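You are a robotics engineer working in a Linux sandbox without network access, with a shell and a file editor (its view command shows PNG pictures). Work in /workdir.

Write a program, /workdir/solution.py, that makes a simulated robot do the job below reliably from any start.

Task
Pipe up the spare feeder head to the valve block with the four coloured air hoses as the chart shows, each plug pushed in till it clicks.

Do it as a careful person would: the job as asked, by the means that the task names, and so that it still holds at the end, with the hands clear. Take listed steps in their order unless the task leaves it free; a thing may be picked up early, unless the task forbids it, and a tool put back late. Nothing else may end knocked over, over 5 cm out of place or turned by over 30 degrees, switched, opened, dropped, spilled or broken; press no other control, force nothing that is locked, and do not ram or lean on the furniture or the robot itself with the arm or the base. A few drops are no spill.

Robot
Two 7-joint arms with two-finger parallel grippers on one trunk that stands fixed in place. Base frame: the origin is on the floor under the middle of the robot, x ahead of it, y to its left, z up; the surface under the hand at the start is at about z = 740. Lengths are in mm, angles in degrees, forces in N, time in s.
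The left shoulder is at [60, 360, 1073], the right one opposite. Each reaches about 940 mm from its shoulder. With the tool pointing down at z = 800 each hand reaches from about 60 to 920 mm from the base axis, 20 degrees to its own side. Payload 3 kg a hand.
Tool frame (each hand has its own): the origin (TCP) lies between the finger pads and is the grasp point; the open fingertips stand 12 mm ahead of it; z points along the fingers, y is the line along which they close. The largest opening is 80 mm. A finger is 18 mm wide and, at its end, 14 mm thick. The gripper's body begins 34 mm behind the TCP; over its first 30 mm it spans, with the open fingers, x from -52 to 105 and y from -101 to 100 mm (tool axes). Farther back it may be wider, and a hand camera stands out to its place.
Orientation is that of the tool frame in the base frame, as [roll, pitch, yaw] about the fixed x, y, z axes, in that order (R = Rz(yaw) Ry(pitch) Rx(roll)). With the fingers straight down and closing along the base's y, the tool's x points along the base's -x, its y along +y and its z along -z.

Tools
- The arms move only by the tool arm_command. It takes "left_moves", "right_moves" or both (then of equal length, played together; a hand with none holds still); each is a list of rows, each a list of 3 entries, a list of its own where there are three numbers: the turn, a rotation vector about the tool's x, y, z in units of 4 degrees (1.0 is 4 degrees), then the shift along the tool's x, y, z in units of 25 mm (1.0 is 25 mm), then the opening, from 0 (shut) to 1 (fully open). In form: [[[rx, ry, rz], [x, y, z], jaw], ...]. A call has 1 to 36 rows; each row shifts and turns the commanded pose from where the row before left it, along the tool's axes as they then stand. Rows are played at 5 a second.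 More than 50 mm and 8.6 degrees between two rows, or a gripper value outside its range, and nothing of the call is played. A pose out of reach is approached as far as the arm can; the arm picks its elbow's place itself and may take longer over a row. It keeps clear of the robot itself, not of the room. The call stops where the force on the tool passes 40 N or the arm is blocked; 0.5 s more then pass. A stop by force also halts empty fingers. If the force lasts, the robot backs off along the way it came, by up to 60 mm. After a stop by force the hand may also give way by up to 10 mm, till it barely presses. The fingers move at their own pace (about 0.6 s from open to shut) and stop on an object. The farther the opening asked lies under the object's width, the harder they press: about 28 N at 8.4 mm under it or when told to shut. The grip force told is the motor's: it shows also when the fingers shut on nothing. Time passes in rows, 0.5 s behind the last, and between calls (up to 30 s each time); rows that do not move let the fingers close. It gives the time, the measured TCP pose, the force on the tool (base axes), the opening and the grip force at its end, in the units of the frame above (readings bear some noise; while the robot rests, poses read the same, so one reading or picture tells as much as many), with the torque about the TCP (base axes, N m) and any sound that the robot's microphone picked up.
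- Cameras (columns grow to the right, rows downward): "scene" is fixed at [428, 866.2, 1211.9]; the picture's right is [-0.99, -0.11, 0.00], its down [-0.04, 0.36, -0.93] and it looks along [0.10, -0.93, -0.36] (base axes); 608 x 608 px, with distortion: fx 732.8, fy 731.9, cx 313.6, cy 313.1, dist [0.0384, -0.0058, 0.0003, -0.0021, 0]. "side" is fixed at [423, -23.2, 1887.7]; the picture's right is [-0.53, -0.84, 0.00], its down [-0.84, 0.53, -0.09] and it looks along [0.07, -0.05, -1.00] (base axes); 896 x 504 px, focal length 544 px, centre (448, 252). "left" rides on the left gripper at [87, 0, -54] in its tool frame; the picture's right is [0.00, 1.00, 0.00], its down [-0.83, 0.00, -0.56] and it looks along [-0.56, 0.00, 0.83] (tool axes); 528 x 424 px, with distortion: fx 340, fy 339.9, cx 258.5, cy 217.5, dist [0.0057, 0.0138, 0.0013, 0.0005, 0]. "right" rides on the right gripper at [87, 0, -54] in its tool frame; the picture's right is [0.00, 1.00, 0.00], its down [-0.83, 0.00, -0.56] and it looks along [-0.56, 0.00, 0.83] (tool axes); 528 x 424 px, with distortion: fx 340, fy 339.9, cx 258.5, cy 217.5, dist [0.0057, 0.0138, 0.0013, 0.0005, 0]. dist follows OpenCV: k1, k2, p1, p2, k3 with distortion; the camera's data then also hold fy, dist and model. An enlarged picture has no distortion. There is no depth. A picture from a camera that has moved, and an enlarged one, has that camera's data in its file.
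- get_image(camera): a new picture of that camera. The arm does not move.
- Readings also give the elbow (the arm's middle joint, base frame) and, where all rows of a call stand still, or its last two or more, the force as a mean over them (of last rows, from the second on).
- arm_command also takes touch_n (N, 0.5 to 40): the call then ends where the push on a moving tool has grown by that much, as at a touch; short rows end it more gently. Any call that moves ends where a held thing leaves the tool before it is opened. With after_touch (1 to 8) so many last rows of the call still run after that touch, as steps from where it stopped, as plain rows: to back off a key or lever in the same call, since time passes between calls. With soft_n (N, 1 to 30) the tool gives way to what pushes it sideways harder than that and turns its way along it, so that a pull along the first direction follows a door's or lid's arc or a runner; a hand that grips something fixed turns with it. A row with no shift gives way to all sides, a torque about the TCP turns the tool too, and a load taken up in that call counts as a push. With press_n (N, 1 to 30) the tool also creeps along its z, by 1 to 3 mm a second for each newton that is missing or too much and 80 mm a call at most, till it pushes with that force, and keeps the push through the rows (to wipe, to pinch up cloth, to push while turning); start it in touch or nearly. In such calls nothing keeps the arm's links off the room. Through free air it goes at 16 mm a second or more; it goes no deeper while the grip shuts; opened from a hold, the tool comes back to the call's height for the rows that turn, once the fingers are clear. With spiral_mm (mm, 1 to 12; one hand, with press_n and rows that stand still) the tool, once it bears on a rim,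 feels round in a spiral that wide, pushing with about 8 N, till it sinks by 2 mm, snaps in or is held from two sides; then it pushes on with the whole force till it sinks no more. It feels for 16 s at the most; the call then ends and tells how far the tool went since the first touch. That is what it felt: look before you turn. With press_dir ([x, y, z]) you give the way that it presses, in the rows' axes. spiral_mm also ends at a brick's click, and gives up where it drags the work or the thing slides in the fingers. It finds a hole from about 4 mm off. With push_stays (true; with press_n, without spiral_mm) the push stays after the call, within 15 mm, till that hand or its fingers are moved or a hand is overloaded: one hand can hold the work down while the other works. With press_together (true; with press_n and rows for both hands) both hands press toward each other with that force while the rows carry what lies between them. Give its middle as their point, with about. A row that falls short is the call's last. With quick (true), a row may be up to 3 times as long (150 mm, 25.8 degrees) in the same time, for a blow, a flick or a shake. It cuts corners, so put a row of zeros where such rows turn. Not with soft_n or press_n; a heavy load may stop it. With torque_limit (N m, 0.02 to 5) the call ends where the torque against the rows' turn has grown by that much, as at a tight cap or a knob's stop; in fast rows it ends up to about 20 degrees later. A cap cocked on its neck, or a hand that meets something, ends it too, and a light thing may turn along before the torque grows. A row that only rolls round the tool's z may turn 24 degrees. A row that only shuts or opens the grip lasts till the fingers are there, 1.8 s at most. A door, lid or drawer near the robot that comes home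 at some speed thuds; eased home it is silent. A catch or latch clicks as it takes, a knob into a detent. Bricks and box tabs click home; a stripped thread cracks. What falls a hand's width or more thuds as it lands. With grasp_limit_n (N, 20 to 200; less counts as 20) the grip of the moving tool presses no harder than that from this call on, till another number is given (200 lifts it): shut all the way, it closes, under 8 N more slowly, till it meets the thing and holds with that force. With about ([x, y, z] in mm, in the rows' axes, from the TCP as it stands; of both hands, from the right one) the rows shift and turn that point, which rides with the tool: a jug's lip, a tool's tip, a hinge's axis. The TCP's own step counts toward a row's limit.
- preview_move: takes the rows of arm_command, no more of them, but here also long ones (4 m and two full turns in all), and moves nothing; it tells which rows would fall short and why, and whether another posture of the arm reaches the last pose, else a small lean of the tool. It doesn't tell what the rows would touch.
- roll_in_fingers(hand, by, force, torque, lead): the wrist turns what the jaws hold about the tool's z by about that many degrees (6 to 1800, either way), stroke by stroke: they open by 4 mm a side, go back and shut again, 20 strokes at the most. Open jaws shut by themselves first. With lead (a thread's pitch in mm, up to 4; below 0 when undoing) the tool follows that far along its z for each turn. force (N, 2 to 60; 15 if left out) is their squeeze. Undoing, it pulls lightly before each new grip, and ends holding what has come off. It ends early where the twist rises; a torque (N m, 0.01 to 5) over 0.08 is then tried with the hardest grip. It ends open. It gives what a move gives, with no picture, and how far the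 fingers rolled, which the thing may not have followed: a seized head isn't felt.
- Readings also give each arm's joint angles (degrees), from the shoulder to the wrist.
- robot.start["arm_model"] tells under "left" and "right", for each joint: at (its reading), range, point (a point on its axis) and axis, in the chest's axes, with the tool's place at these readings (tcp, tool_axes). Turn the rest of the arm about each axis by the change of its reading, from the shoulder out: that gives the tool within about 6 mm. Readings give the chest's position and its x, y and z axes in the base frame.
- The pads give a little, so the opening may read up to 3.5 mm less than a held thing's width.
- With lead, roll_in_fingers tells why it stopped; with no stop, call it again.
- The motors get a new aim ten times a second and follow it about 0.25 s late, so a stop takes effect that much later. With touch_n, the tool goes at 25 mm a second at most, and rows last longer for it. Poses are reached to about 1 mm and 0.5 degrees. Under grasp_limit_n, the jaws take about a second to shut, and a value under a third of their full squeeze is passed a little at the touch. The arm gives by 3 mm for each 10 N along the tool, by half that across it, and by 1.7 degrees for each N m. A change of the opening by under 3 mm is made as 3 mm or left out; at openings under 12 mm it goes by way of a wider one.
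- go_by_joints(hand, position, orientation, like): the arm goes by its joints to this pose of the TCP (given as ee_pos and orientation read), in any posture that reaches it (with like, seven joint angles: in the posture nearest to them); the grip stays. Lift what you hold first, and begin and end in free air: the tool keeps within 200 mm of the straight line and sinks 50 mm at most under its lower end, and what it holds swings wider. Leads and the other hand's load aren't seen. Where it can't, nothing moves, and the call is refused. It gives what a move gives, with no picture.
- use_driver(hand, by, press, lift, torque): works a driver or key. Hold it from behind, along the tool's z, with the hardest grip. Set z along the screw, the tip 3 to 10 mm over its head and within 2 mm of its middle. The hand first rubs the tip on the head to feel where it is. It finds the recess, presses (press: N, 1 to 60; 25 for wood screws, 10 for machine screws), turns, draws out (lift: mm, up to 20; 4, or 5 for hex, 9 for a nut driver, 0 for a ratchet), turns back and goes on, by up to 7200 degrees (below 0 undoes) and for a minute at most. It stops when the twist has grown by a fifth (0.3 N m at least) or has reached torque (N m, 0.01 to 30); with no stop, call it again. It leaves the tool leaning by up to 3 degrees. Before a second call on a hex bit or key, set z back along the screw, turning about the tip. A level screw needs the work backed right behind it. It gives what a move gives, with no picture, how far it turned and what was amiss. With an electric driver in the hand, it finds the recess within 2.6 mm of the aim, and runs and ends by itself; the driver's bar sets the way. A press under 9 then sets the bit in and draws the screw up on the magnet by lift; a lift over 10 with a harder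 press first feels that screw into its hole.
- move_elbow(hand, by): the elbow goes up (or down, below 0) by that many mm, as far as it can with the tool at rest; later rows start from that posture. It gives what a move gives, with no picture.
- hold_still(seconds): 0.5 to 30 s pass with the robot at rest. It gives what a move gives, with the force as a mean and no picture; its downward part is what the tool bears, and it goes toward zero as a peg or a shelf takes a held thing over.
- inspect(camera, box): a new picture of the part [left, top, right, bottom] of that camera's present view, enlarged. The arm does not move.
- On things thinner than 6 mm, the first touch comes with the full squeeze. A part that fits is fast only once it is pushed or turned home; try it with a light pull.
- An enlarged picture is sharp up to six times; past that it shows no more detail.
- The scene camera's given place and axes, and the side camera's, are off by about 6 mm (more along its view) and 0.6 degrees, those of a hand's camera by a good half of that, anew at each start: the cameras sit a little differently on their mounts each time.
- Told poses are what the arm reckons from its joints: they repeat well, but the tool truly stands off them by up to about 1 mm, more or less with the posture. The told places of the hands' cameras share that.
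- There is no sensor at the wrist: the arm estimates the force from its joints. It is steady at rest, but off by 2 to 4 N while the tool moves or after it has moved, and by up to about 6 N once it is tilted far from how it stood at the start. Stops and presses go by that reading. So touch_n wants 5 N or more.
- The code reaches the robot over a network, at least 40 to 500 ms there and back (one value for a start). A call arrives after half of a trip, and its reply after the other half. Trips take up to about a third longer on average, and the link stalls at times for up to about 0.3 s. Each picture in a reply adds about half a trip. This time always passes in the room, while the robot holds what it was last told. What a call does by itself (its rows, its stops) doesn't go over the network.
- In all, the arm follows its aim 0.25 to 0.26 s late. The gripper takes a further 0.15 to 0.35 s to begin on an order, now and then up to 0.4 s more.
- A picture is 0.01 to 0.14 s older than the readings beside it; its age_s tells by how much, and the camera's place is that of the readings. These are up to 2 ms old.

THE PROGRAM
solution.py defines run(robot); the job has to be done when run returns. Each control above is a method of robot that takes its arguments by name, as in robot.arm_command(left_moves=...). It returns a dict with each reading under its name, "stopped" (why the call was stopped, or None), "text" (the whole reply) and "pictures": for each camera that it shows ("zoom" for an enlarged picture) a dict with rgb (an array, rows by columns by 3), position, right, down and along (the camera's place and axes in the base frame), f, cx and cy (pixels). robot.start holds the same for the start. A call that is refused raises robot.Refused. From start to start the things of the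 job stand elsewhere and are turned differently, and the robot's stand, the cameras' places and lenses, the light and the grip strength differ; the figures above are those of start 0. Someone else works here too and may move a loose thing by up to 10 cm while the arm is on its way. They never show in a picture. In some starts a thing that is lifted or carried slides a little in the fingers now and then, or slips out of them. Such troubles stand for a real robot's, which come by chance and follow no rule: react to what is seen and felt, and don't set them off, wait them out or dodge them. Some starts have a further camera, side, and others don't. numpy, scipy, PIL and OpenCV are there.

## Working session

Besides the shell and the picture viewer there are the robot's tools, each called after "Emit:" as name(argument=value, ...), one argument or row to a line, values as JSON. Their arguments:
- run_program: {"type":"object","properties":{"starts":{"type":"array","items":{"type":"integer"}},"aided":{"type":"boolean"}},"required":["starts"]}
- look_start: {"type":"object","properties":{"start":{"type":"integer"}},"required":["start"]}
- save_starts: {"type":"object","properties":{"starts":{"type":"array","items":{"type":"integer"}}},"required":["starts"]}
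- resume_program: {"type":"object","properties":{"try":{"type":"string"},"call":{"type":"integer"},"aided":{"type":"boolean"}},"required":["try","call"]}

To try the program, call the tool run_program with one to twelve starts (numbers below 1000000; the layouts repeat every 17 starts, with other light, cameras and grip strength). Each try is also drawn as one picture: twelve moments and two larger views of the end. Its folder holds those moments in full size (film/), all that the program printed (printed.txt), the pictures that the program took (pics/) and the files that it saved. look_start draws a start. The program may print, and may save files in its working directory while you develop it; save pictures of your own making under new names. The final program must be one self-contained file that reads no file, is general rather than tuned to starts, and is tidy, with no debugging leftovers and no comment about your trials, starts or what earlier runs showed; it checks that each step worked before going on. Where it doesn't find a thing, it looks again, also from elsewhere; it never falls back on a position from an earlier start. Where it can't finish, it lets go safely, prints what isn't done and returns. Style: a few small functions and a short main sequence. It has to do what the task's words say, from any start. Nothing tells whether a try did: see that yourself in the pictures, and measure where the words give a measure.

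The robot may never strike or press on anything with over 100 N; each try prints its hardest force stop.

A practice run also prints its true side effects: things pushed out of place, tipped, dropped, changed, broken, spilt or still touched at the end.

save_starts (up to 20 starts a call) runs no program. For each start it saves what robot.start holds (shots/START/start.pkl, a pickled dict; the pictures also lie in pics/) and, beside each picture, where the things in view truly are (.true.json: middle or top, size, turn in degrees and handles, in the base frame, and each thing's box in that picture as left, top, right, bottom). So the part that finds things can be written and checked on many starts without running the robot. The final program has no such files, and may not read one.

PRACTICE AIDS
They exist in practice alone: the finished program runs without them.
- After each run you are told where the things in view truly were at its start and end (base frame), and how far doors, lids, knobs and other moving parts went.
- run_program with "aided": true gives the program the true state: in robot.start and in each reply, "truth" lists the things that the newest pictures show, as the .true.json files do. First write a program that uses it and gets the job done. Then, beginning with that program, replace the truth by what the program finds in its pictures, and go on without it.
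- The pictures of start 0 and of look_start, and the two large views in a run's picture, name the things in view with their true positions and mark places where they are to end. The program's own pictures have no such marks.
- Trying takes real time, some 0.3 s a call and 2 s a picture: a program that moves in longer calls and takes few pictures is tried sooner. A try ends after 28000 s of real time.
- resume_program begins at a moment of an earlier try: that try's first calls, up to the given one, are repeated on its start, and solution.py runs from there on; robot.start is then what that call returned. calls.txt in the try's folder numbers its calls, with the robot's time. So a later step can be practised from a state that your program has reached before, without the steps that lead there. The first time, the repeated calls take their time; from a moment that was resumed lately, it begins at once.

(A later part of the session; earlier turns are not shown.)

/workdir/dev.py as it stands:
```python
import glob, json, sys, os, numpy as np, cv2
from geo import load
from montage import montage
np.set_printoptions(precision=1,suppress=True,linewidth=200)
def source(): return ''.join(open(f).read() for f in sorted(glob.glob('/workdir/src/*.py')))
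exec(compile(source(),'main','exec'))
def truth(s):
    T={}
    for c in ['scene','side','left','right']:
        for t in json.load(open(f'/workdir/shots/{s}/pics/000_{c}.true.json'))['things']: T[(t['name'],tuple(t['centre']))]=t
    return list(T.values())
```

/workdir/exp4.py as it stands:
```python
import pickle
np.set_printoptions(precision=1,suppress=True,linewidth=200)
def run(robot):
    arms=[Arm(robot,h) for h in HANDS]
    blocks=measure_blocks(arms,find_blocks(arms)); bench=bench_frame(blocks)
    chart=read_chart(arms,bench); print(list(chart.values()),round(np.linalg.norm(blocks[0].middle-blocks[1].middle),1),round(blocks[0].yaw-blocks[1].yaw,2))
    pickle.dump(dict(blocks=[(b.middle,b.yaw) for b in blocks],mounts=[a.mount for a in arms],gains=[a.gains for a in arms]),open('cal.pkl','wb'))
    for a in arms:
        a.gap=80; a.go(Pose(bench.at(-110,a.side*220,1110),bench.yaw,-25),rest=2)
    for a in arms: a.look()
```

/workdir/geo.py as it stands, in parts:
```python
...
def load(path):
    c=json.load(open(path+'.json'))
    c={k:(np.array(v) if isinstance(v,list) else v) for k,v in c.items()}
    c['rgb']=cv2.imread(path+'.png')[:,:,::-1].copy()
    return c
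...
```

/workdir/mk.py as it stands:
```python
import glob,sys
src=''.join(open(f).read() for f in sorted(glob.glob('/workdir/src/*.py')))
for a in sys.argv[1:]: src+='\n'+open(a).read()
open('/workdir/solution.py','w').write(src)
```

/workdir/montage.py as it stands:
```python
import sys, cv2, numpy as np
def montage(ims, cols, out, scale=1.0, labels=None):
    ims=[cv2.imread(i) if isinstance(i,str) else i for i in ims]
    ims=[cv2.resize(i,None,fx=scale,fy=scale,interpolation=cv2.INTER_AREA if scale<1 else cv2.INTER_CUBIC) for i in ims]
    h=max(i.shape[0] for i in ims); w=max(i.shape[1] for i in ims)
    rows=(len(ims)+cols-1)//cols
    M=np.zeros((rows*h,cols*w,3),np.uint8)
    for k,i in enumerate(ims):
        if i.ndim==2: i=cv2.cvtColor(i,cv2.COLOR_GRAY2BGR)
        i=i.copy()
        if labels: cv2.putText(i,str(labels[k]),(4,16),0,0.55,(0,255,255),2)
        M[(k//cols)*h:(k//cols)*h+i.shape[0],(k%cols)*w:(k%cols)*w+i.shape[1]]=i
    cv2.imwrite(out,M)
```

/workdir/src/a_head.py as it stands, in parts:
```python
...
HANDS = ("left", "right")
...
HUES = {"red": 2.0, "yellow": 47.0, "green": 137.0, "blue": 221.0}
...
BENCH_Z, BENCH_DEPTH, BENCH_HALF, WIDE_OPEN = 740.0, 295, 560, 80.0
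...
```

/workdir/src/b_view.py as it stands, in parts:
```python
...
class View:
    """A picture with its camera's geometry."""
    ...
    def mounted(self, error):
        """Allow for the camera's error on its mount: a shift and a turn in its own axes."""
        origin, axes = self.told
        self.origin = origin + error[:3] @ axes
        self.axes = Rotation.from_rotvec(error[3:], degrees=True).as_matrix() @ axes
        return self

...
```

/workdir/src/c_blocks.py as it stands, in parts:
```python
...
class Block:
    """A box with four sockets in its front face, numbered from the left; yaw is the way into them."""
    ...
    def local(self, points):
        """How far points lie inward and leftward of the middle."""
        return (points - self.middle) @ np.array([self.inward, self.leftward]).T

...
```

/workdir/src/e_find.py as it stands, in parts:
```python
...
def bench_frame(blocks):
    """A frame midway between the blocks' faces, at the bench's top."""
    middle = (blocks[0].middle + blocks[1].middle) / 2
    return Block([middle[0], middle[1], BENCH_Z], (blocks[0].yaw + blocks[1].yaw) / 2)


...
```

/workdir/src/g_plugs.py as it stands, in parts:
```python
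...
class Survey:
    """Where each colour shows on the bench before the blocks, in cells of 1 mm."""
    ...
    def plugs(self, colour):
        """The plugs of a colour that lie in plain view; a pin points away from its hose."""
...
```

Emit:
run_program(
  starts=[2,4,5,6,9,10,11,13,14,15,16],
)

```text
start 2: the program ran to its end; ended at 66 s after 46 calls; force stops 0; side effects: none; picture: runs/015_start2/film.png
truly, at the start (base frame, mm): red air hose middle [479.0, 154.0, 743.0]; red hose plug middle [595.0, 184.0, 747.0], turned -98.0 degrees; red hose plug middle [585.0, 95.0, 747.0], turned -97.0 degrees; blue air hose middle [448.0, 527.0, 743.0]; blue hose plug middle [569.0, 527.0, 747.0], turned -112.0 degrees; blue hose plug middle [535.0, 444.0, 747.0], turned -112.0 degrees; yellow air hose middle [367.0, 209.0, 744.0]; yellow hose plug middle [474.0, 280.0, 747.0], turned -75.0 degrees; yellow hose plug middle [483.0, 171.0, 748.0], turned -85.0 degrees; green air hose middle [542.0, -97.0, 743.0]; green hose plug middle [659.0, -72.0, 747.0], turned -100.0 degrees; green hose plug middle [644.0, -161.0, 747.0], turned -100.0 degrees; hose chart middle [869.0, 212.0, 913.0], turned -83.0 degrees
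truly, at the end (base frame, mm): red air hose middle [479.0, 154.0, 743.0]; red hose plug middle [595.0, 184.0, 747.0], turned -98.0 degrees; red hose plug middle [585.0, 95.0, 747.0], turned -97.0 degrees; blue air hose middle [448.0, 527.0, 743.0]; blue hose plug middle [569.0, 527.0, 747.0], turned -112.0 degrees; blue hose plug middle [535.0, 444.0, 747.0], turned -112.0 degrees; yellow air hose middle [367.0, 209.0, 744.0]; yellow hose plug middle [474.0, 280.0, 747.0], turned -75.0 degrees; yellow hose plug middle [483.0, 171.0, 748.0], turned -85.0 degrees; green air hose middle [542.0, -97.0, 743.0]; green hose plug middle [659.0, -72.0, 747.0], turned -100.0 degrees; green hose plug middle [644.0, -161.0, 747.0], turned -100.0 degrees
[(0, 1), (2, 3), (3, 2), (1, 0)] 251.8 -0.02

start 4: the program ran to its end; ended at 72 s after 46 calls; force stops 0; side effects: none; picture: runs/015_start4/film.png
truly, at the start (base frame, mm): red air hose middle [544.0, -75.0, 743.0]; red hose plug middle [664.0, -65.0, 747.0], turned -107.0 degrees; red hose plug middle [638.0, -151.0, 747.0], turned -107.0 degrees; blue air hose middle [499.0, 405.0, 741.0]; blue hose plug middle [617.0, 381.0, 747.0], turned -123.0 degrees; blue hose plug middle [569.0, 306.0, 747.0], turned -123.0 degrees; yellow air hose middle [492.0, 139.0, 743.0]; yellow hose plug middle [611.0, 124.0, 747.0], turned -119.0 degrees; yellow hose plug middle [568.0, 45.0, 747.0], turned -119.0 degrees; green air hose middle [396.0, -285.0, 743.0]; green hose plug middle [516.0, -279.0, 747.0], turned -109.0 degrees; green hose plug middle [487.0, -364.0, 747.0], turned -109.0 degrees
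truly, at the end (base frame, mm): red air hose middle [544.0, -75.0, 743.0]; red hose plug middle [664.0, -65.0, 747.0], turned -107.0 degrees; red hose plug middle [638.0, -151.0, 747.0], turned -107.0 degrees; blue air hose middle [499.0, 405.0, 741.0]; blue hose plug middle [617.0, 381.0, 747.0], turned -123.0 degrees; blue hose plug middle [569.0, 306.0, 747.0], turned -123.0 degrees; yellow air hose middle [492.0, 139.0, 743.0]; yellow hose plug middle [611.0, 124.0, 747.0], turned -119.0 degrees; yellow hose plug middle [568.0, 45.0, 747.0], turned -119.0 degrees; green air hose middle [396.0, -285.0, 743.0]; green hose plug middle [516.0, -279.0, 747.0], turned -109.0 degrees; green hose plug middle [487.0, -364.0, 747.0], turned -109.0 degrees
[(0, 1), (2, 3), (3, 2), (1, 0)] 252.2 -0.07

start 5: the program ran to its end; ended at 73 s after 50 calls; force stops 0; side effects: none; picture: runs/015_start5/film.png
truly, at the start (base frame, mm): red air hose middle [556.0, 34.0, 750.0]; red hose plug middle [675.0, 65.0, 747.0], turned -103.0 degrees; red hose plug middle [655.0, -23.0, 747.0], turned -103.0 degrees; blue air hose middle [599.0, 381.0, 743.0]; blue hose plug middle [718.0, 402.0, 747.0], turned -102.0 degrees; blue hose plug middle [699.0, 314.0, 747.0], turned -102.0 degrees; yellow air hose middle [451.0, -45.0, 743.0]; yellow hose plug middle [517.0, 57.0, 747.0], turned -54.0 degrees; yellow hose plug middle [569.0, -16.0, 747.0], turned -54.0 degrees; green air hose middle [479.0, -219.0, 743.0]; green hose plug middle [595.0, -187.0, 747.0], turned -96.0 degrees; green hose plug middle [585.0, -277.0, 747.0], turned -96.0 degrees; hose chart middle [929.0, -5.0, 913.0], turned -73.0 degrees
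truly, at the end (base frame, mm): red air hose middle [556.0, 34.0, 750.0]; red hose plug middle [675.0, 65.0, 747.0], turned -103.0 degrees; red hose plug middle [655.0, -23.0, 747.0], turned -103.0 degrees; blue air hose middle [599.0, 381.0, 743.0]; blue hose plug middle [718.0, 402.0, 747.0], turned -102.0 degrees; blue hose plug middle [699.0, 314.0, 747.0], turned -102.0 degrees; yellow air hose middle [451.0, -45.0, 743.0]; yellow hose plug middle [517.0, 57.0, 747.0], turned -54.0 degrees; yellow hose plug middle [569.0, -16.0, 747.0], turned -54.0 degrees; green air hose middle [479.0, -219.0, 743.0]; green hose plug middle [595.0, -187.0, 747.0], turned -96.0 degrees; green hose plug middle [585.0, -277.0, 747.0], turned -96.0 degrees; hose chart middle [929.0, -5.0, 913.0], turned -73.0 degrees
[(0, 1), (2, 3), (3, 2), (1, 0)] 252.0 0.14

start 6: the program crashed; ended at 19 s after 15 calls; force stops 0; side effects: none; picture: runs/015_start6/film.png
truly, at the start (base frame, mm): red air hose middle [365.0, -186.0, 743.0]; red hose plug middle [464.0, -117.0, 747.0], turned -77.0 degrees; red hose plug middle [484.0, -205.0, 747.0], turned -77.0 degrees; blue air hose middle [350.0, 428.0, 743.0]; blue hose plug middle [470.0, 416.0, 747.0], turned -117.0 degrees; blue hose plug middle [429.0, 337.0, 747.0], turned -117.0 degrees; yellow air hose middle [288.0, 150.0, 743.0]; yellow hose plug middle [404.0, 182.0, 747.0], turned -96.0 degrees; yellow hose plug middle [395.0, 93.0, 747.0], turned -96.0 degrees; green air hose middle [343.0, -309.0, 743.0]; green hose plug middle [462.0, -292.0, 747.0], turned -103.0 degrees; green hose plug middle [441.0, -379.0, 747.0], turned -103.0 degrees; hose chart middle [814.0, -71.0, 913.0], turned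 -92.0 degrees
truly, at the end (base frame, mm): red air hose middle [365.0, -186.0, 743.0]; red hose plug middle [464.0, -117.0, 747.0], turned -77.0 degrees; red hose plug middle [484.0, -205.0, 747.0], turned -77.0 degrees; blue air hose middle [350.0, 428.0, 743.0]; blue hose plug middle [470.0, 416.0, 747.0], turned -117.0 degrees; blue hose plug middle [429.0, 337.0, 747.0], turned -117.0 degrees; yellow air hose middle [288.0, 150.0, 743.0]; yellow hose plug middle [404.0, 182.0, 747.0], turned -96.0 degrees; yellow hose plug middle [395.0, 93.0, 747.0], turned -96.0 degrees; green air hose middle [343.0, -309.0, 743.0]; green hose plug middle [462.0, -292.0, 747.0], turned -103.0 degrees; green hose plug middle [441.0, -379.0, 747.0], turned -103.0 degrees; hose chart middle [814.0, -71.0, 913.0], turned -92.0 degrees
Traceback (most recent call last):
  File "solution.py", line 447, in run
    blocks=measure_blocks(arms,find_blocks(arms)); bench=bench_frame(blocks)
  File "solution.py", line 311, in measure_blocks
    arm.go(pose, rest=2)
    ~~~~~~^^^^^^^^^^^^^^
  File "solution.py", line 249, in go
    raise Trouble(f"the {self.hand} hand did not arrive: {self.stopped}")
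<run_path>.Trouble: the left hand did not arrive: None

start 9: the program ran to its end; ended at 60 s after 46 calls; force stops 0; side effects: none; picture: runs/015_start9/film.png
truly, at the start (base frame, mm): red air hose middle [622.0, -47.0, 743.0]; red hose plug middle [742.0, -49.0, 747.0], turned -113.0 degrees; red hose plug middle [708.0, -132.0, 747.0], turned -113.0 degrees; blue air hose middle [536.0, 282.0, 743.0]; blue hose plug middle [637.0, 348.0, 747.0], turned -79.0 degrees; blue hose plug middle [654.0, 260.0, 747.0], turned -79.0 degrees; yellow air hose middle [474.0, 166.0, 743.0]; yellow hose plug middle [591.0, 198.0, 747.0], turned -97.0 degrees; yellow hose plug middle [580.0, 108.0, 747.0], turned -97.0 degrees; green air hose middle [693.0, -398.0, 743.0]; green hose plug middle [781.0, -316.0, 747.0], turned -69.0 degrees; green hose plug middle [814.0, -399.0, 747.0], turned -69.0 degrees; hose chart middle [943.0, 146.0, 913.0], turned -90.0 degrees
truly, at the end (base frame, mm): red air hose middle [622.0, -47.0, 743.0]; red hose plug middle [742.0, -49.0, 747.0], turned -113.0 degrees; red hose plug middle [708.0, -132.0, 747.0], turned -113.0 degrees; blue air hose middle [536.0, 282.0, 743.0]; blue hose plug middle [637.0, 348.0, 747.0], turned -79.0 degrees; blue hose plug middle [654.0, 260.0, 747.0], turned -79.0 degrees; yellow air hose middle [474.0, 166.0, 743.0]; yellow hose plug middle [591.0, 198.0, 747.0], turned -97.0 degrees; yellow hose plug middle [580.0, 108.0, 747.0], turned -97.0 degrees; green air hose middle [693.0, -398.0, 743.0]; green hose plug middle [781.0, -316.0, 747.0], turned -69.0 degrees; green hose plug middle [814.0, -399.0, 747.0], turned -69.0 degrees; hose chart middle [943.0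, 146.0, 913.0], turned -90.0 degrees
[(0, 1), (2, 3), (3, 2), (1, 0)] 251.6 0.01

start 10: the program ran to its end; ended at 70 s after 46 calls; force stops 0; side effects: none; picture: runs/015_start10/film.png
truly, at the start (base frame, mm): red air hose middle [499.0, -5.0, 743.0]; red hose plug middle [619.0, -7.0, 747.0], turned -113.0 degrees; red hose plug middle [584.0, -90.0, 747.0], turned -113.0 degrees; blue air hose middle [605.0, 423.0, 743.0]; blue hose plug middle [720.0, 389.0, 747.0], turned -129.0 degrees; blue hose plug middle [664.0, 318.0, 747.0], turned -129.0 degrees; yellow air hose middle [427.0, 31.0, 745.0]; yellow hose plug middle [542.0, 66.0, 747.0], turned -95.0 degrees; yellow hose plug middle [536.0, -22.0, 748.0], turned -96.0 degrees; green air hose middle [354.0, -309.0, 741.0]; green hose plug middle [467.0, -269.0, 747.0], turned -93.0 degrees; green hose plug middle [463.0, -358.0, 747.0], turned -92.0 degrees; hose chart middle [892.0, -43.0, 913.0], turned -84.0 degrees
truly, at the end (base frame, mm): red air hose middle [499.0, -5.0, 743.0]; red hose plug middle [619.0, -7.0, 747.0], turned -113.0 degrees; red hose plug middle [584.0, -90.0, 747.0], turned -113.0 degrees; blue air hose middle [605.0, 423.0, 743.0]; blue hose plug middle [720.0, 389.0, 747.0], turned -129.0 degrees; blue hose plug middle [664.0, 318.0, 747.0], turned -129.0 degrees; yellow air hose middle [427.0, 31.0, 745.0]; yellow hose plug middle [542.0, 66.0, 747.0], turned -95.0 degrees; yellow hose plug middle [536.0, -22.0, 748.0], turned -96.0 degrees; green air hose middle [354.0, -309.0, 741.0]; green hose plug middle [467.0, -269.0, 747.0], turned -93.0 degrees; green hose plug middle [463.0, -358.0, 747.0], turned -92.0 degrees
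[(0, 1), (2, 3), (3, 2), (1, 0)] 251.9 -0.02

start 11: the program ran to its end; ended at 70 s after 46 calls; force stops 0; side effects: none; picture: runs/015_start11/film.png
truly, at the start (base frame, mm): red air hose middle [478.0, -177.0, 743.0]; red hose plug middle [597.0, -191.0, 747.0], turned -119.0 degrees; red hose plug middle [554.0, -270.0, 747.0], turned -119.0 degrees; blue air hose middle [462.0, 273.0, 743.0]; blue hose plug middle [571.0, 324.0, 747.0], turned -86.0 degrees; blue hose plug middle [576.0, 235.0, 747.0], turned -86.0 degrees; yellow air hose middle [367.0, 61.0, 742.0]; yellow hose plug middle [479.0, 104.0, 747.0], turned -91.0 degrees; yellow hose plug middle [478.0, 15.0, 747.0], turned -91.0 degrees; green air hose middle [334.0, -266.0, 742.0]; green hose plug middle [451.0, -238.0, 747.0], turned -98.0 degrees; green hose plug middle [438.0, -326.0, 747.0], turned -98.0 degrees; hose chart middle [877.0, -8.0, 913.0], turned -93.0 degrees
truly, at the end (base frame, mm): red air hose middle [478.0, -177.0, 743.0]; red hose plug middle [597.0, -191.0, 747.0], turned -119.0 degrees; red hose plug middle [554.0, -270.0, 747.0], turned -119.0 degrees; blue air hose middle [462.0, 273.0, 743.0]; blue hose plug middle [571.0, 324.0, 747.0], turned -86.0 degrees; blue hose plug middle [576.0, 235.0, 747.0], turned -86.0 degrees; yellow air hose middle [367.0, 61.0, 742.0]; yellow hose plug middle [479.0, 104.0, 747.0], turned -91.0 degrees; yellow hose plug middle [478.0, 15.0, 747.0], turned -91.0 degrees; green air hose middle [334.0, -266.0, 742.0]; green hose plug middle [451.0, -238.0, 747.0], turned -98.0 degrees; green hose plug middle [438.0, -326.0, 747.0], turned -98.0 degrees; hose chart middle [877.0, -8.0, 913.0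], turned -93.0 degrees
[(0, 1), (2, 3), (3, 2), (1, 0)] 252.2 0.04

start 13: the program crashed; ended at 46 s after 38 calls; force stops 0; side effects: none; picture: runs/015_start13/film.png
truly, at the start (base frame, mm): red air hose middle [642.0, -79.0, 743.0]; red hose plug middle [744.0, -14.0, 747.0], turned -79.0 degrees; red hose plug middle [760.0, -102.0, 747.0], turned -79.0 degrees; blue air hose middle [432.0, 360.0, 743.0]; blue hose plug middle [553.0, 358.0, 747.0], turned -113.0 degrees; blue hose plug middle [518.0, 275.0, 747.0], turned -113.0 degrees; yellow air hose middle [520.0, 7.0, 743.0]; yellow hose plug middle [604.0, 94.0, 747.0], turned -66.0 degrees; yellow hose plug middle [641.0, 12.0, 747.0], turned -66.0 degrees; green air hose middle [587.0, -229.0, 743.0]; green hose plug middle [706.0, -212.0, 747.0], turned -104.0 degrees; green hose plug middle [685.0, -299.0, 747.0], turned -104.0 degrees
truly, at the end (base frame, mm): red air hose middle [642.0, -79.0, 743.0]; red hose plug middle [744.0, -14.0, 747.0], turned -79.0 degrees; red hose plug middle [760.0, -102.0, 747.0], turned -79.0 degrees; blue air hose middle [432.0, 360.0, 743.0]; blue hose plug middle [553.0, 358.0, 747.0], turned -113.0 degrees; blue hose plug middle [518.0, 275.0, 747.0], turned -113.0 degrees; yellow air hose middle [520.0, 7.0, 743.0]; yellow hose plug middle [604.0, 94.0, 747.0], turned -66.0 degrees; yellow hose plug middle [641.0, 12.0, 747.0], turned -66.0 degrees; green air hose middle [587.0, -229.0, 743.0]; green hose plug middle [706.0, -212.0, 747.0], turned -104.0 degrees; green hose plug middle [685.0, -299.0, 747.0], turned -104.0 degrees
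Traceback (most recent call last):
  File "solution.py", line 447, in run
    blocks=measure_blocks(arms,find_blocks(arms)); bench=bench_frame(blocks)
  File "solution.py", line 317, in measure_blocks
    arm.go(rest_pose(arm, bench))
    ~~~~~~^^^^^^^^^^^^^^^^^^^^^^^
  File "solution.py", line 249, in go
    raise Trouble(f"the {self.hand} hand did not arrive: {self.stopped}")
<run_path>.Trouble: the right hand did not arrive: None

start 14: the program ran to its end; ended at 66 s after 46 calls; force stops 0; side effects: none; picture: runs/015_start14/film.png
truly, at the start (base frame, mm): red air hose middle [395.0, 2.0, 743.0]; red hose plug middle [481.0, 86.0, 747.0], turned -68.0 degrees; red hose plug middle [515.0, 3.0, 747.0], turned -68.0 degrees; blue air hose middle [448.0, 289.0, 743.0]; blue hose plug middle [495.0, 400.0, 747.0], turned -45.0 degrees; blue hose plug middle [559.0, 337.0, 747.0], turned -45.0 degrees; yellow air hose middle [385.0, 153.0, 744.0]; yellow hose plug middle [445.0, 257.0, 748.0], turned -52.0 degrees; yellow hose plug middle [501.0, 187.0, 747.0], turned -51.0 degrees; green air hose middle [393.0, -233.0, 743.0]; green hose plug middle [478.0, -147.0, 747.0], turned -66.0 degrees; green hose plug middle [514.0, -230.0, 747.0], turned -66.0 degrees; hose chart middle [777.0, 49.0, 913.0], turned -84.0 degrees
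truly, at the end (base frame, mm): red air hose middle [395.0, 2.0, 743.0]; red hose plug middle [481.0, 86.0, 747.0], turned -68.0 degrees; red hose plug middle [515.0, 3.0, 747.0], turned -68.0 degrees; blue air hose middle [448.0, 289.0, 743.0]; blue hose plug middle [495.0, 400.0, 747.0], turned -45.0 degrees; blue hose plug middle [559.0, 337.0, 747.0], turned -45.0 degrees; yellow air hose middle [385.0, 153.0, 744.0]; yellow hose plug middle [445.0, 257.0, 748.0], turned -52.0 degrees; yellow hose plug middle [501.0, 187.0, 747.0], turned -51.0 degrees; green air hose middle [393.0, -233.0, 743.0]; green hose plug middle [478.0, -147.0, 747.0], turned -66.0 degrees; green hose plug middle [514.0, -230.0, 747.0], turned -66.0 degrees; hose chart middle [777.0, 49.0, 913.0], turned -84.0 degrees
[(0, 1), (2, 3), (3, 2), (1, 0)] 252.1 0.05

start 15: the program ran to its end; ended at 78 s after 46 calls; force stops 0; side effects: none; picture: runs/015_start15/film.png
truly, at the start (base frame, mm): red air hose middle [473.0, -77.0, 743.0]; red hose plug middle [593.0, -63.0, 747.0], turned -105.0 degrees; red hose plug middle [570.0, -149.0, 747.0], turned -105.0 degrees; blue air hose middle [467.0, 279.0, 743.0]; blue hose plug middle [553.0, 364.0, 747.0], turned -67.0 degrees; blue hose plug middle [587.0, 281.0, 747.0], turned -67.0 degrees; yellow air hose middle [354.0, -9.0, 740.0]; yellow hose plug middle [457.0, 55.0, 747.0], turned -79.0 degrees; yellow hose plug middle [471.0, -34.0, 748.0], turned -80.0 degrees; green air hose middle [629.0, -305.0, 743.0]; green hose plug middle [750.0, -296.0, 747.0], turned -108.0 degrees; green hose plug middle [722.0, -382.0, 747.0], turned -108.0 degrees; hose chart middle [903.0, 119.0, 913.0], turned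 -79.0 degrees
truly, at the end (base frame, mm): red air hose middle [473.0, -77.0, 743.0]; red hose plug middle [593.0, -63.0, 747.0], turned -105.0 degrees; red hose plug middle [570.0, -149.0, 747.0], turned -105.0 degrees; blue air hose middle [467.0, 279.0, 743.0]; blue hose plug middle [553.0, 364.0, 747.0], turned -67.0 degrees; blue hose plug middle [587.0, 281.0, 747.0], turned -67.0 degrees; yellow air hose middle [354.0, -9.0, 740.0]; yellow hose plug middle [457.0, 55.0, 747.0], turned -79.0 degrees; yellow hose plug middle [471.0, -34.0, 748.0], turned -80.0 degrees; green air hose middle [629.0, -305.0, 743.0]; green hose plug middle [750.0, -296.0, 747.0], turned -108.0 degrees; green hose plug middle [722.0, -382.0, 747.0], turned -108.0 degrees
[(0, 1), (2, 3), (3, 2), (1, 0)] 252.3 0.07

start 16: the program ran to its end; ended at 73 s after 46 calls; force stops 0; side effects: none; picture: runs/015_start16/film.png
truly, at the start (base frame, mm): red air hose middle [540.0, 20.0, 743.0]; red hose plug middle [660.0, 8.0, 747.0], turned -118.0 degrees; red hose plug middle [618.0, -72.0, 747.0], turned -118.0 degrees; blue air hose middle [601.0, 272.0, 743.0]; blue hose plug middle [672.0, 369.0, 747.0], turned -58.0 degrees; blue hose plug middle [719.0, 292.0, 747.0], turned -58.0 degrees; yellow air hose middle [410.0, 52.0, 744.0]; yellow hose plug middle [489.0, 142.0, 747.0], turned -63.0 degrees; yellow hose plug middle [531.0, 61.0, 748.0], turned -64.0 degrees; green air hose middle [419.0, -296.0, 743.0]; green hose plug middle [504.0, -211.0, 747.0], turned -67.0 degrees; green hose plug middle [539.0, -294.0, 747.0], turned -67.0 degrees; hose chart middle [870.0, -116.0, 913.0], turned -91.0 degrees
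truly, at the end (base frame, mm): red air hose middle [540.0, 20.0, 743.0]; red hose plug middle [660.0, 8.0, 747.0], turned -118.0 degrees; red hose plug middle [618.0, -72.0, 747.0], turned -118.0 degrees; blue air hose middle [601.0, 272.0, 743.0]; blue hose plug middle [672.0, 369.0, 747.0], turned -58.0 degrees; blue hose plug middle [719.0, 292.0, 747.0], turned -58.0 degrees; yellow air hose middle [410.0, 52.0, 744.0]; yellow hose plug middle [489.0, 142.0, 747.0], turned -63.0 degrees; yellow hose plug middle [531.0, 61.0, 748.0], turned -64.0 degrees; green air hose middle [419.0, -296.0, 743.0]; green hose plug middle [504.0, -211.0, 747.0], turned -67.0 degrees; green hose plug middle [539.0, -294.0, 747.0], turned -67.0 degrees; hose chart middle [870.0, -116.0, 913.0], turned -91.0 degrees
[(0, 1), (2, 3), (3, 2), (1, 0)] 251.9 0.07
```

```bash
cd /workdir && cat > wrap.py <<'E'

# ======== development wrapper
import pickle, time as _time
np.set_printoptions(precision=1,suppress=True,linewidth=200)
_LOG=open('log.txt','w',buffering=1)
def LOG(*a): print(*a,file=_LOG)
class _Spy:
    def __init__(s,r): s.r=r; s.start=r.start; s.Refused=r.Refused; s.n=0; s.last=r.start
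    def __getattr__(s,name):
        f=getattr(s.r,name)
        def call(**k):
            s.n+=1
            try: r=f(**k)
            except s.r.Refused as e: LOG('#',s.n,name,'REFUSED',e); raise
            s.last=r
            h='left' if 'left_moves' in k or k.get('hand')=='left' else 'right'
            extra=[l for l in r['text'].splitlines() if not l.startswith(('time','left_','right_','chest','left joints','right joints','truth'))]
            if name in('get_image','inspect'): LOG('#',s.n,name,k['camera'])
            elif name=='preview_move':
                if 'short' in r['text']: LOG('#',s.n,name,h,r['text'][:260].replace('\n',' '))
            else: LOG('#',s.n,r['time'],h[0],len(k.get(h+'_moves',[])),{a:b for a,b in k.items() if 'moves' not in a and a!='press_dir'} or '',r[h+'_ee_pos'],r[h+'_orientation'],'F',r[h+'_contact_force'],'o',r[h+'_opening'],'J',np.round(r[h+'_joint angles']).astype(int).tolist(),extra or '')
            return r
        return call
_run=run
def run(robot):
    global SPY
    SPY=_Spy(robot); _run(SPY)
E
python3 mk.py exp4.py wrap.py
```

```text
(no output)
```

Emit:
run_program(
  starts=[6,13],
)

```text
start 6: the program ran to its end; ended at 62 s after 46 calls; force stops 0; side effects: none; picture: runs/016_start6/film.png
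truly, at the start (base frame, mm): red air hose middle [365.0, -186.0, 743.0]; red hose plug middle [464.0, -117.0, 747.0], turned -77.0 degrees; red hose plug middle [484.0, -205.0, 747.0], turned -77.0 degrees; blue air hose middle [350.0, 428.0, 743.0]; blue hose plug middle [470.0, 416.0, 747.0], turned -117.0 degrees; blue hose plug middle [429.0, 337.0, 747.0], turned -117.0 degrees; yellow air hose middle [288.0, 150.0, 743.0]; yellow hose plug middle [404.0, 182.0, 747.0], turned -96.0 degrees; yellow hose plug middle [395.0, 93.0, 747.0], turned -96.0 degrees; green air hose middle [343.0, -309.0, 743.0]; green hose plug middle [462.0, -292.0, 747.0], turned -103.0 degrees; green hose plug middle [441.0, -379.0, 747.0], turned -103.0 degrees; hose chart middle [814.0, -71.0, 913.0], turned -92.0 degrees
truly, at the end (base frame, mm): red air hose middle [365.0, -186.0, 743.0]; red hose plug middle [464.0, -117.0, 747.0], turned -77.0 degrees; red hose plug middle [484.0, -205.0, 747.0], turned -77.0 degrees; blue air hose middle [350.0, 428.0, 743.0]; blue hose plug middle [470.0, 416.0, 747.0], turned -117.0 degrees; blue hose plug middle [429.0, 337.0, 747.0], turned -117.0 degrees; yellow air hose middle [288.0, 150.0, 743.0]; yellow hose plug middle [404.0, 182.0, 747.0], turned -96.0 degrees; yellow hose plug middle [395.0, 93.0, 747.0], turned -96.0 degrees; green air hose middle [343.0, -309.0, 743.0]; green hose plug middle [462.0, -292.0, 747.0], turned -103.0 degrees; green hose plug middle [441.0, -379.0, 747.0], turned -103.0 degrees
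[(0, 1), (2, 3), (3, 2), (1, 0)] 252.0 -0.0

start 13: the program ran to its end; ended at 61 s after 46 calls; force stops 0; side effects: none; picture: runs/016_start13/film.png
truly, at the start (base frame, mm): red air hose middle [642.0, -79.0, 743.0]; red hose plug middle [744.0, -14.0, 747.0], turned -79.0 degrees; red hose plug middle [760.0, -102.0, 747.0], turned -79.0 degrees; blue air hose middle [432.0, 360.0, 743.0]; blue hose plug middle [553.0, 358.0, 747.0], turned -113.0 degrees; blue hose plug middle [518.0, 275.0, 747.0], turned -113.0 degrees; yellow air hose middle [520.0, 7.0, 743.0]; yellow hose plug middle [604.0, 94.0, 747.0], turned -66.0 degrees; yellow hose plug middle [641.0, 12.0, 747.0], turned -66.0 degrees; green air hose middle [587.0, -229.0, 743.0]; green hose plug middle [706.0, -212.0, 747.0], turned -104.0 degrees; green hose plug middle [685.0, -299.0, 747.0], turned -104.0 degrees
truly, at the end (base frame, mm): red air hose middle [642.0, -79.0, 743.0]; red hose plug middle [744.0, -14.0, 747.0], turned -79.0 degrees; red hose plug middle [760.0, -102.0, 747.0], turned -79.0 degrees; blue air hose middle [432.0, 360.0, 743.0]; blue hose plug middle [553.0, 358.0, 747.0], turned -113.0 degrees; blue hose plug middle [518.0, 275.0, 747.0], turned -113.0 degrees; yellow air hose middle [520.0, 7.0, 743.0]; yellow hose plug middle [604.0, 94.0, 747.0], turned -66.0 degrees; yellow hose plug middle [641.0, 12.0, 747.0], turned -66.0 degrees; green air hose middle [587.0, -229.0, 743.0]; green hose plug middle [706.0, -212.0, 747.0], turned -104.0 degrees; green hose plug middle [685.0, -299.0, 747.0], turned -104.0 degrees
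[(0, 1), (2, 3), (3, 2), (1, 0)] 251.9 0.03
```

```bash
cd /workdir && for s in 6 13; do tail -7 runs/016_start$s/log.txt | cut -c1-400; echo; done
```

```text
# 40 53.2 l 15  [365.4, 24.2, 1028.5] [-180.0, 42.0, -179.6] F [-2.0, 0.5, -1.7] o 80.0 J [160, 84, -98, 151, 72, 47, 12] 
# 41 get_image left
# 42 56.6 l 13  [330.3, 504.2, 1108.4] [-179.5, -9.8, -179.7] F [1.1, -0.4, 0.6] o 80.0 J [111, 50, -145, 147, 19, 85, -49] 
# 43 59.0 l 9  [423.0, 244.2, 1109.2] [180.0, -24.7, -179.5] F [0.2, 1.4, 0.4] o 80.0 J [115, 44, -117, 124, 32, 105, -17] 
# 44 61.4 r 9  [427.7, -196.1, 1109.1] [180.0, -25.1, -179.3] F [-0.8, -1.0, 0.5] o 80.0 J [122, 35, -115, 122, 30, 102, -6] 
# 45 get_image left
# 46 get_image right

# 40 51.7 l 15  [602.3, -13.5, 1029.4] [-179.9, 42.2, -169.2] F [-0.5, 2.2, -2.3] o 79.9 J [17, 14, 23, 115, -65, 40, 97] 
# 41 get_image left
# 42 55.3 l 13  [483.3, 452.8, 1108.8] [-179.6, -10.1, -169.4] F [0.7, 2.7, -1.4] o 79.9 J [-2, -16, -9, 128, -2, 78, 0] 
# 43 57.7 l 9  [620.4, 214.1, 1109.4] [-179.9, -24.8, -169.3] F [-0.1, 1.3, -0.1] o 79.9 J [9, 20, 3, 84, 8, 99, 22] 
# 44 60.2 r 9  [702.2, -217.4, 1109.1] [179.8, -24.8, -169.1] F [1.2, 0.3, 1.4] o 79.9 J [12, 46, 0, 41, 1, 118, 2] 
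# 45 get_image left
# 46 get_image right
```

```bash
cd /workdir && for s in 6 13; do grep -v get_image runs/016_start$s/log.txt | cut -c1-150 | awk '{ $1=""; print }' | sed 's/ F \[[^]]*\] o [0-9.]*//'; echo; done; tail -3 runs/015_start6/calls.txt runs/015_start13/calls.txt; python3 -c "
import pickle
s=pickle.load(open('shots/6/start.pkl','rb'))
print([j['range'] for j in s['arm_model']['left']['joints']] if 'joints' in s['arm_model']['left'] else s['arm_model']['left']); print(s['left_joint angles'],s['right_joint angles'])"
```

```text
 1 2.2 l 7 [449.8, 190.2, 1009.7] [-179.8, 12.2, 170.2] J [13, -22, 12, 155, 3, 35, 12]
 3 4.1 r 6 [449.9, -189.8, 1010.2] [179.9, 12.0, -169.9] J [16, -22, 8, 155, 1, 35, 14]
 5 6.7 l 9 [328.5, 502.5, 1110.3] [-179.8, -9.9, -179.3] J [-8, -42, -15, 148, -12, 83, -14]
 6 8.8 r 8 [340.7, -458.2, 1110.0] [179.5, -9.7, -179.3] J [-1, -43, -13, 149, -10, 83, -9]
 8 12.3 l 14 [449.2, 107.9, 929.8] [179.9, 5.1, -144.5] J [2, -2, 32, 145, -6, 35, 75]
 11 15.8 l 13 [415.2, 210.6, 884.9] [-179.9, 25.2, 145.6] J [28, -2, -22, 167, -54, -14, 27]
 14 20.2 l 8 [476.4, 148.1, 884.9] [-179.8, 20.3, -179.1] J [114, 28, -73, 149, 60, 14, -11]
 17 23.0 l 9 [444.1, -100.4, 884.4] [-179.9, 20.2, -179.2] J [119, 50, -66, 122, 52, 34, 24]
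 20 25.2 l 7 [485.2, 25.0, 1000.4] [-179.8, -9.9, -179.2] J [108, 30, -79, 116, 37, 72, 13]
 22 28.8 l 13 [329.2, 502.8, 1108.5] [-179.7, -9.9, -179.2] J [113, 49, -147, 148, 18, 84, -47]
 24 32.3 r 14 [445.8, -61.0, 929.6] [-179.9, 4.9, 145.8] J [8, 2, 30, 140, -10, 37, 81]
 27 35.8 r 13 [414.7, -164.5, 885.5] [-180.0, 25.1, -144.2] J [-3, -1, 20, 166, -41, -12, 23]
 30 40.4 r 8 [473.4, -100.1, 885.2] [179.8, 20.2, -179.2] J [112, 27, -68, 147, 50, 13, 1]
 33 43.1 r 9 [444.8, 147.2, 885.0] [180.0, 20.1, -179.2] J [114, 49, -61, 114, 44, 35, 30]
 36 45.4 r 7 [484.9, 23.3, 999.6] [179.9, -9.7, -179.2] J [102, 30, -70, 110, 35, 72, 17]
 38 48.7 r 13 [340.8, -458.2, 1109.2] [179.7, -9.7, -179.1] J [123, 50, -148, 148, 18, 85, -41]
 40 53.2 l 15 [365.4, 24.2, 1028.5] [-180.0, 42.0, -179.6] J [160, 84, -98, 151, 72, 47, 12]
 42 56.6 l 13 [330.3, 504.2, 1108.4] [-179.5, -9.8, -179.7] J [111, 50, -145, 147, 19, 85, -49]
 43 59.0 l 9 [423.0, 244.2, 1109.2] [180.0, -24.7, -179.5] J [115, 44, -117, 124, 32, 105, -17]
 44 61.4 r 9 [427.7, -196.1, 1109.1] [180.0, -25.1, -179.3] J [122, 35, -115, 122, 30, 102, -6]

 1 1.6 l 4 [449.2, 189.2, 1010.6] [179.9, 12.0, 169.9] J [20, -22, 5, 155, -2, 35, 16]
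 3 3.6 r 6 [449.8, -190.3, 1009.9] [-180.0, 12.0, -170.1] J [11, -22, 14, 155, 4, 35, 12]
 5 6.1 l 8 [494.9, 452.7, 1109.9] [-179.8, -10.1, -170.1] J [4, -14, -15, 126, -3, 78, 1]
 6 8.8 r 10 [663.1, -492.6, 1110.3] [180.0, -10.0, -170.0] J [-6, 17, -7, 88, -2, 84, -22]
 8 12.3 l 14 [673.1, 85.9, 929.6] [-179.9, 5.0, -135.0] J [25, 29, 0, 100, -6, 50, 74]
 11 16.0 l 13 [623.6, 182.0, 885.1] [180.0, 24.8, 155.1] J [-4, 20, 18, 134, -18, 2, 5]
 14 18.5 l 8 [693.5, 130.4, 885.2] [179.9, 20.2, -170.0] J [28, 30, -8, 112, -18, 22, 47]
 17 21.3 l 9 [710.4, -127.9, 885.1] [-179.8, 20.1, -170.2] J [42, 55, -5, 65, -15, 47, 59]
 20 23.8 l 7 [726.7, 5.9, 999.6] [179.9, -9.9, -170.0] J [24, 54, 5, 44, 2, 90, 37]
 22 27.3 l 13 [494.7, 452.9, 1108.5] [179.9, -9.9, -170.0] J [0, -14, -10, 126, -3, 77, 0]
 24 30.8 r 14 [707.1, -87.0, 930.2] [179.9, 4.8, 154.9] J [24, 34, 0, 92, -4, 51, 51]
 27 34.3 r 13 [692.7, -194.4, 885.3] [-179.9, 24.8, -135.0] J [-17, 31, 31, 119, -2, 13, -36]
 30 36.9 r 8 [740.9, -121.2, 885.3] [-179.8, 20.3, -170.0] J [20, 36, -1, 103, -8, 22, 16]
 33 39.6 r 9 [663.4, 125.2, 884.2] [-179.8, 20.2, -169.6] J [44, 45, -5, 85, -12, 33, 40]
 36 42.4 r 7 [724.9, 5.5, 998.8] [180.0, -9.7, -170.1] J [27, 65, 2, 24, 1, 100, 19]
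 38 46.1 r 13 [663.5, -493.3, 1109.7] [179.8, -9.9, -169.9] J [-4, 17, -8, 88, -1, 84, -22]
 40 51.7 l 15 [602.3, -13.5, 1029.4] [-179.9, 42.2, -169.2] J [17, 14, 23, 115, -65, 40, 97]
 42 55.3 l 13 [483.3, 452.8, 1108.8] [-179.6, -10.1, -169.4] J [-2, -16, -9, 128, -2, 78, 0]
 43 57.7 l 9 [620.4, 214.1, 1109.4] [-179.9, -24.8, -169.3] J [9, 20, 3, 84, 8, 99, 22]
 44 60.2 r 9 [702.2, -217.4, 1109.1] [179.8, -24.8, -169.1] J [12, 46, 0, 41, 1, 118, 2]

{'at': [5.48, 9.66, 5.66, 105.47, -1.05, 64.91, 11.51], 'range': [[-164.0, 164.0], [-99.0, 99.0], [-164.0, 164.0], [6.0, 174.0], [-164.0, 164.0], [-33.0, 179.0], [-209.0, 119.0]], 'point': [[60.0, 360.0, 0.0], [60.0, 360.0, 0.0], [112.8, 354.9, 311.5], [192.6, 339.1, 297.7], [567.9, 264.2, 209.7], [567.9, 264.2, 209.7], [654.2, 246.6, 102.7]], 'axis': [[0.0, 0.0, -1.0], [0.0956, 0.9954, 0.0], [-0.167, 0.016, -0.9858], [0.1919, 0.9813, -0.0166], [-0.8875, 0.1807, 0.4238], [0.1995, 0.9799, 0.0], [-0.0003, 0.0001, 1.0]], 'slides': [False, False, False, False, False, False, False], 'tcp': [654.2, 246.6, 2.7], 'tool_axes': [[-1.0, 0.0, -0.0003], [0.0, 1.0, -0.0001], [0.0003, -0.0001, -1.0]]}
[5.5, 9.7, 5.7, 105.5, -1.0, 64.9, 11.5] [11.7, 5.1, 5.3, 113.6, -0.5, 61.3, 17.2]tail: option used in invalid context -- 3
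```

```bash
cd /workdir && cat >> dev.py <<'E'
import pickle
def saved_survey(run):
    R=glob.glob(f'/workdir/runs/{run}')[0]+'/'
    cal=pickle.load(open(R+'cal.pkl','rb')); blocks=[Block(*b) for b in cal['blocks']]; bench=bench_frame(blocks)
    fs=[sorted(glob.glob(R+f'pics/*_{h}.png'))[-1][:-4] for h in HANDS]
    views=[View(load(f),cal['gains'][h]).mounted(cal['mounts'][h]) for h,f in enumerate(fs)]
    return Survey(views,bench),bench,blocks
BGR=dict(red=(0,0,255),yellow=(0,255,255),green=(0,255,0),blue=(255,140,0))
def draw(S):
    im=np.zeros(S.places.shape,np.uint8)
    for c,b in BGR.items(): im[S.masks[c]]=b
    return im[::-1,::-1].copy()
def px(bench,p):
    i,l=bench.local(p); return int(round(BENCH_HALF-1-l)),int(round(-1-i))
SAVED=[f'015_start{s}' for s in (2,4,5,9,10,11,14,15,16)]+['016_start6','016_start13']
E
cat > t9.py <<'E'
from dev import *
ims=[]
for r in SAVED:
    S,bench,blocks=saved_survey(r); im=draw(S)
    for c in HUES:
        for p in S.plugs(c): cv2.arrowedLine(im,px(bench,p.middle),px(bench,p.middle+28*p.axis),(255,255,255),2)
    cv2.line(im,(560-226,1),(560-26,1),(160,160,160),5); cv2.line(im,(560+226,1),(560+26,1),(160,160,160),5)
    im[-2:]=128; im[:,-42:]=128
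    ims.append(im[:,40:-40])
montage(ims,2,'v/a.png',0.68,[r[9:] for r in SAVED])
E
python3 t9.py
```

```text
(no output)
```

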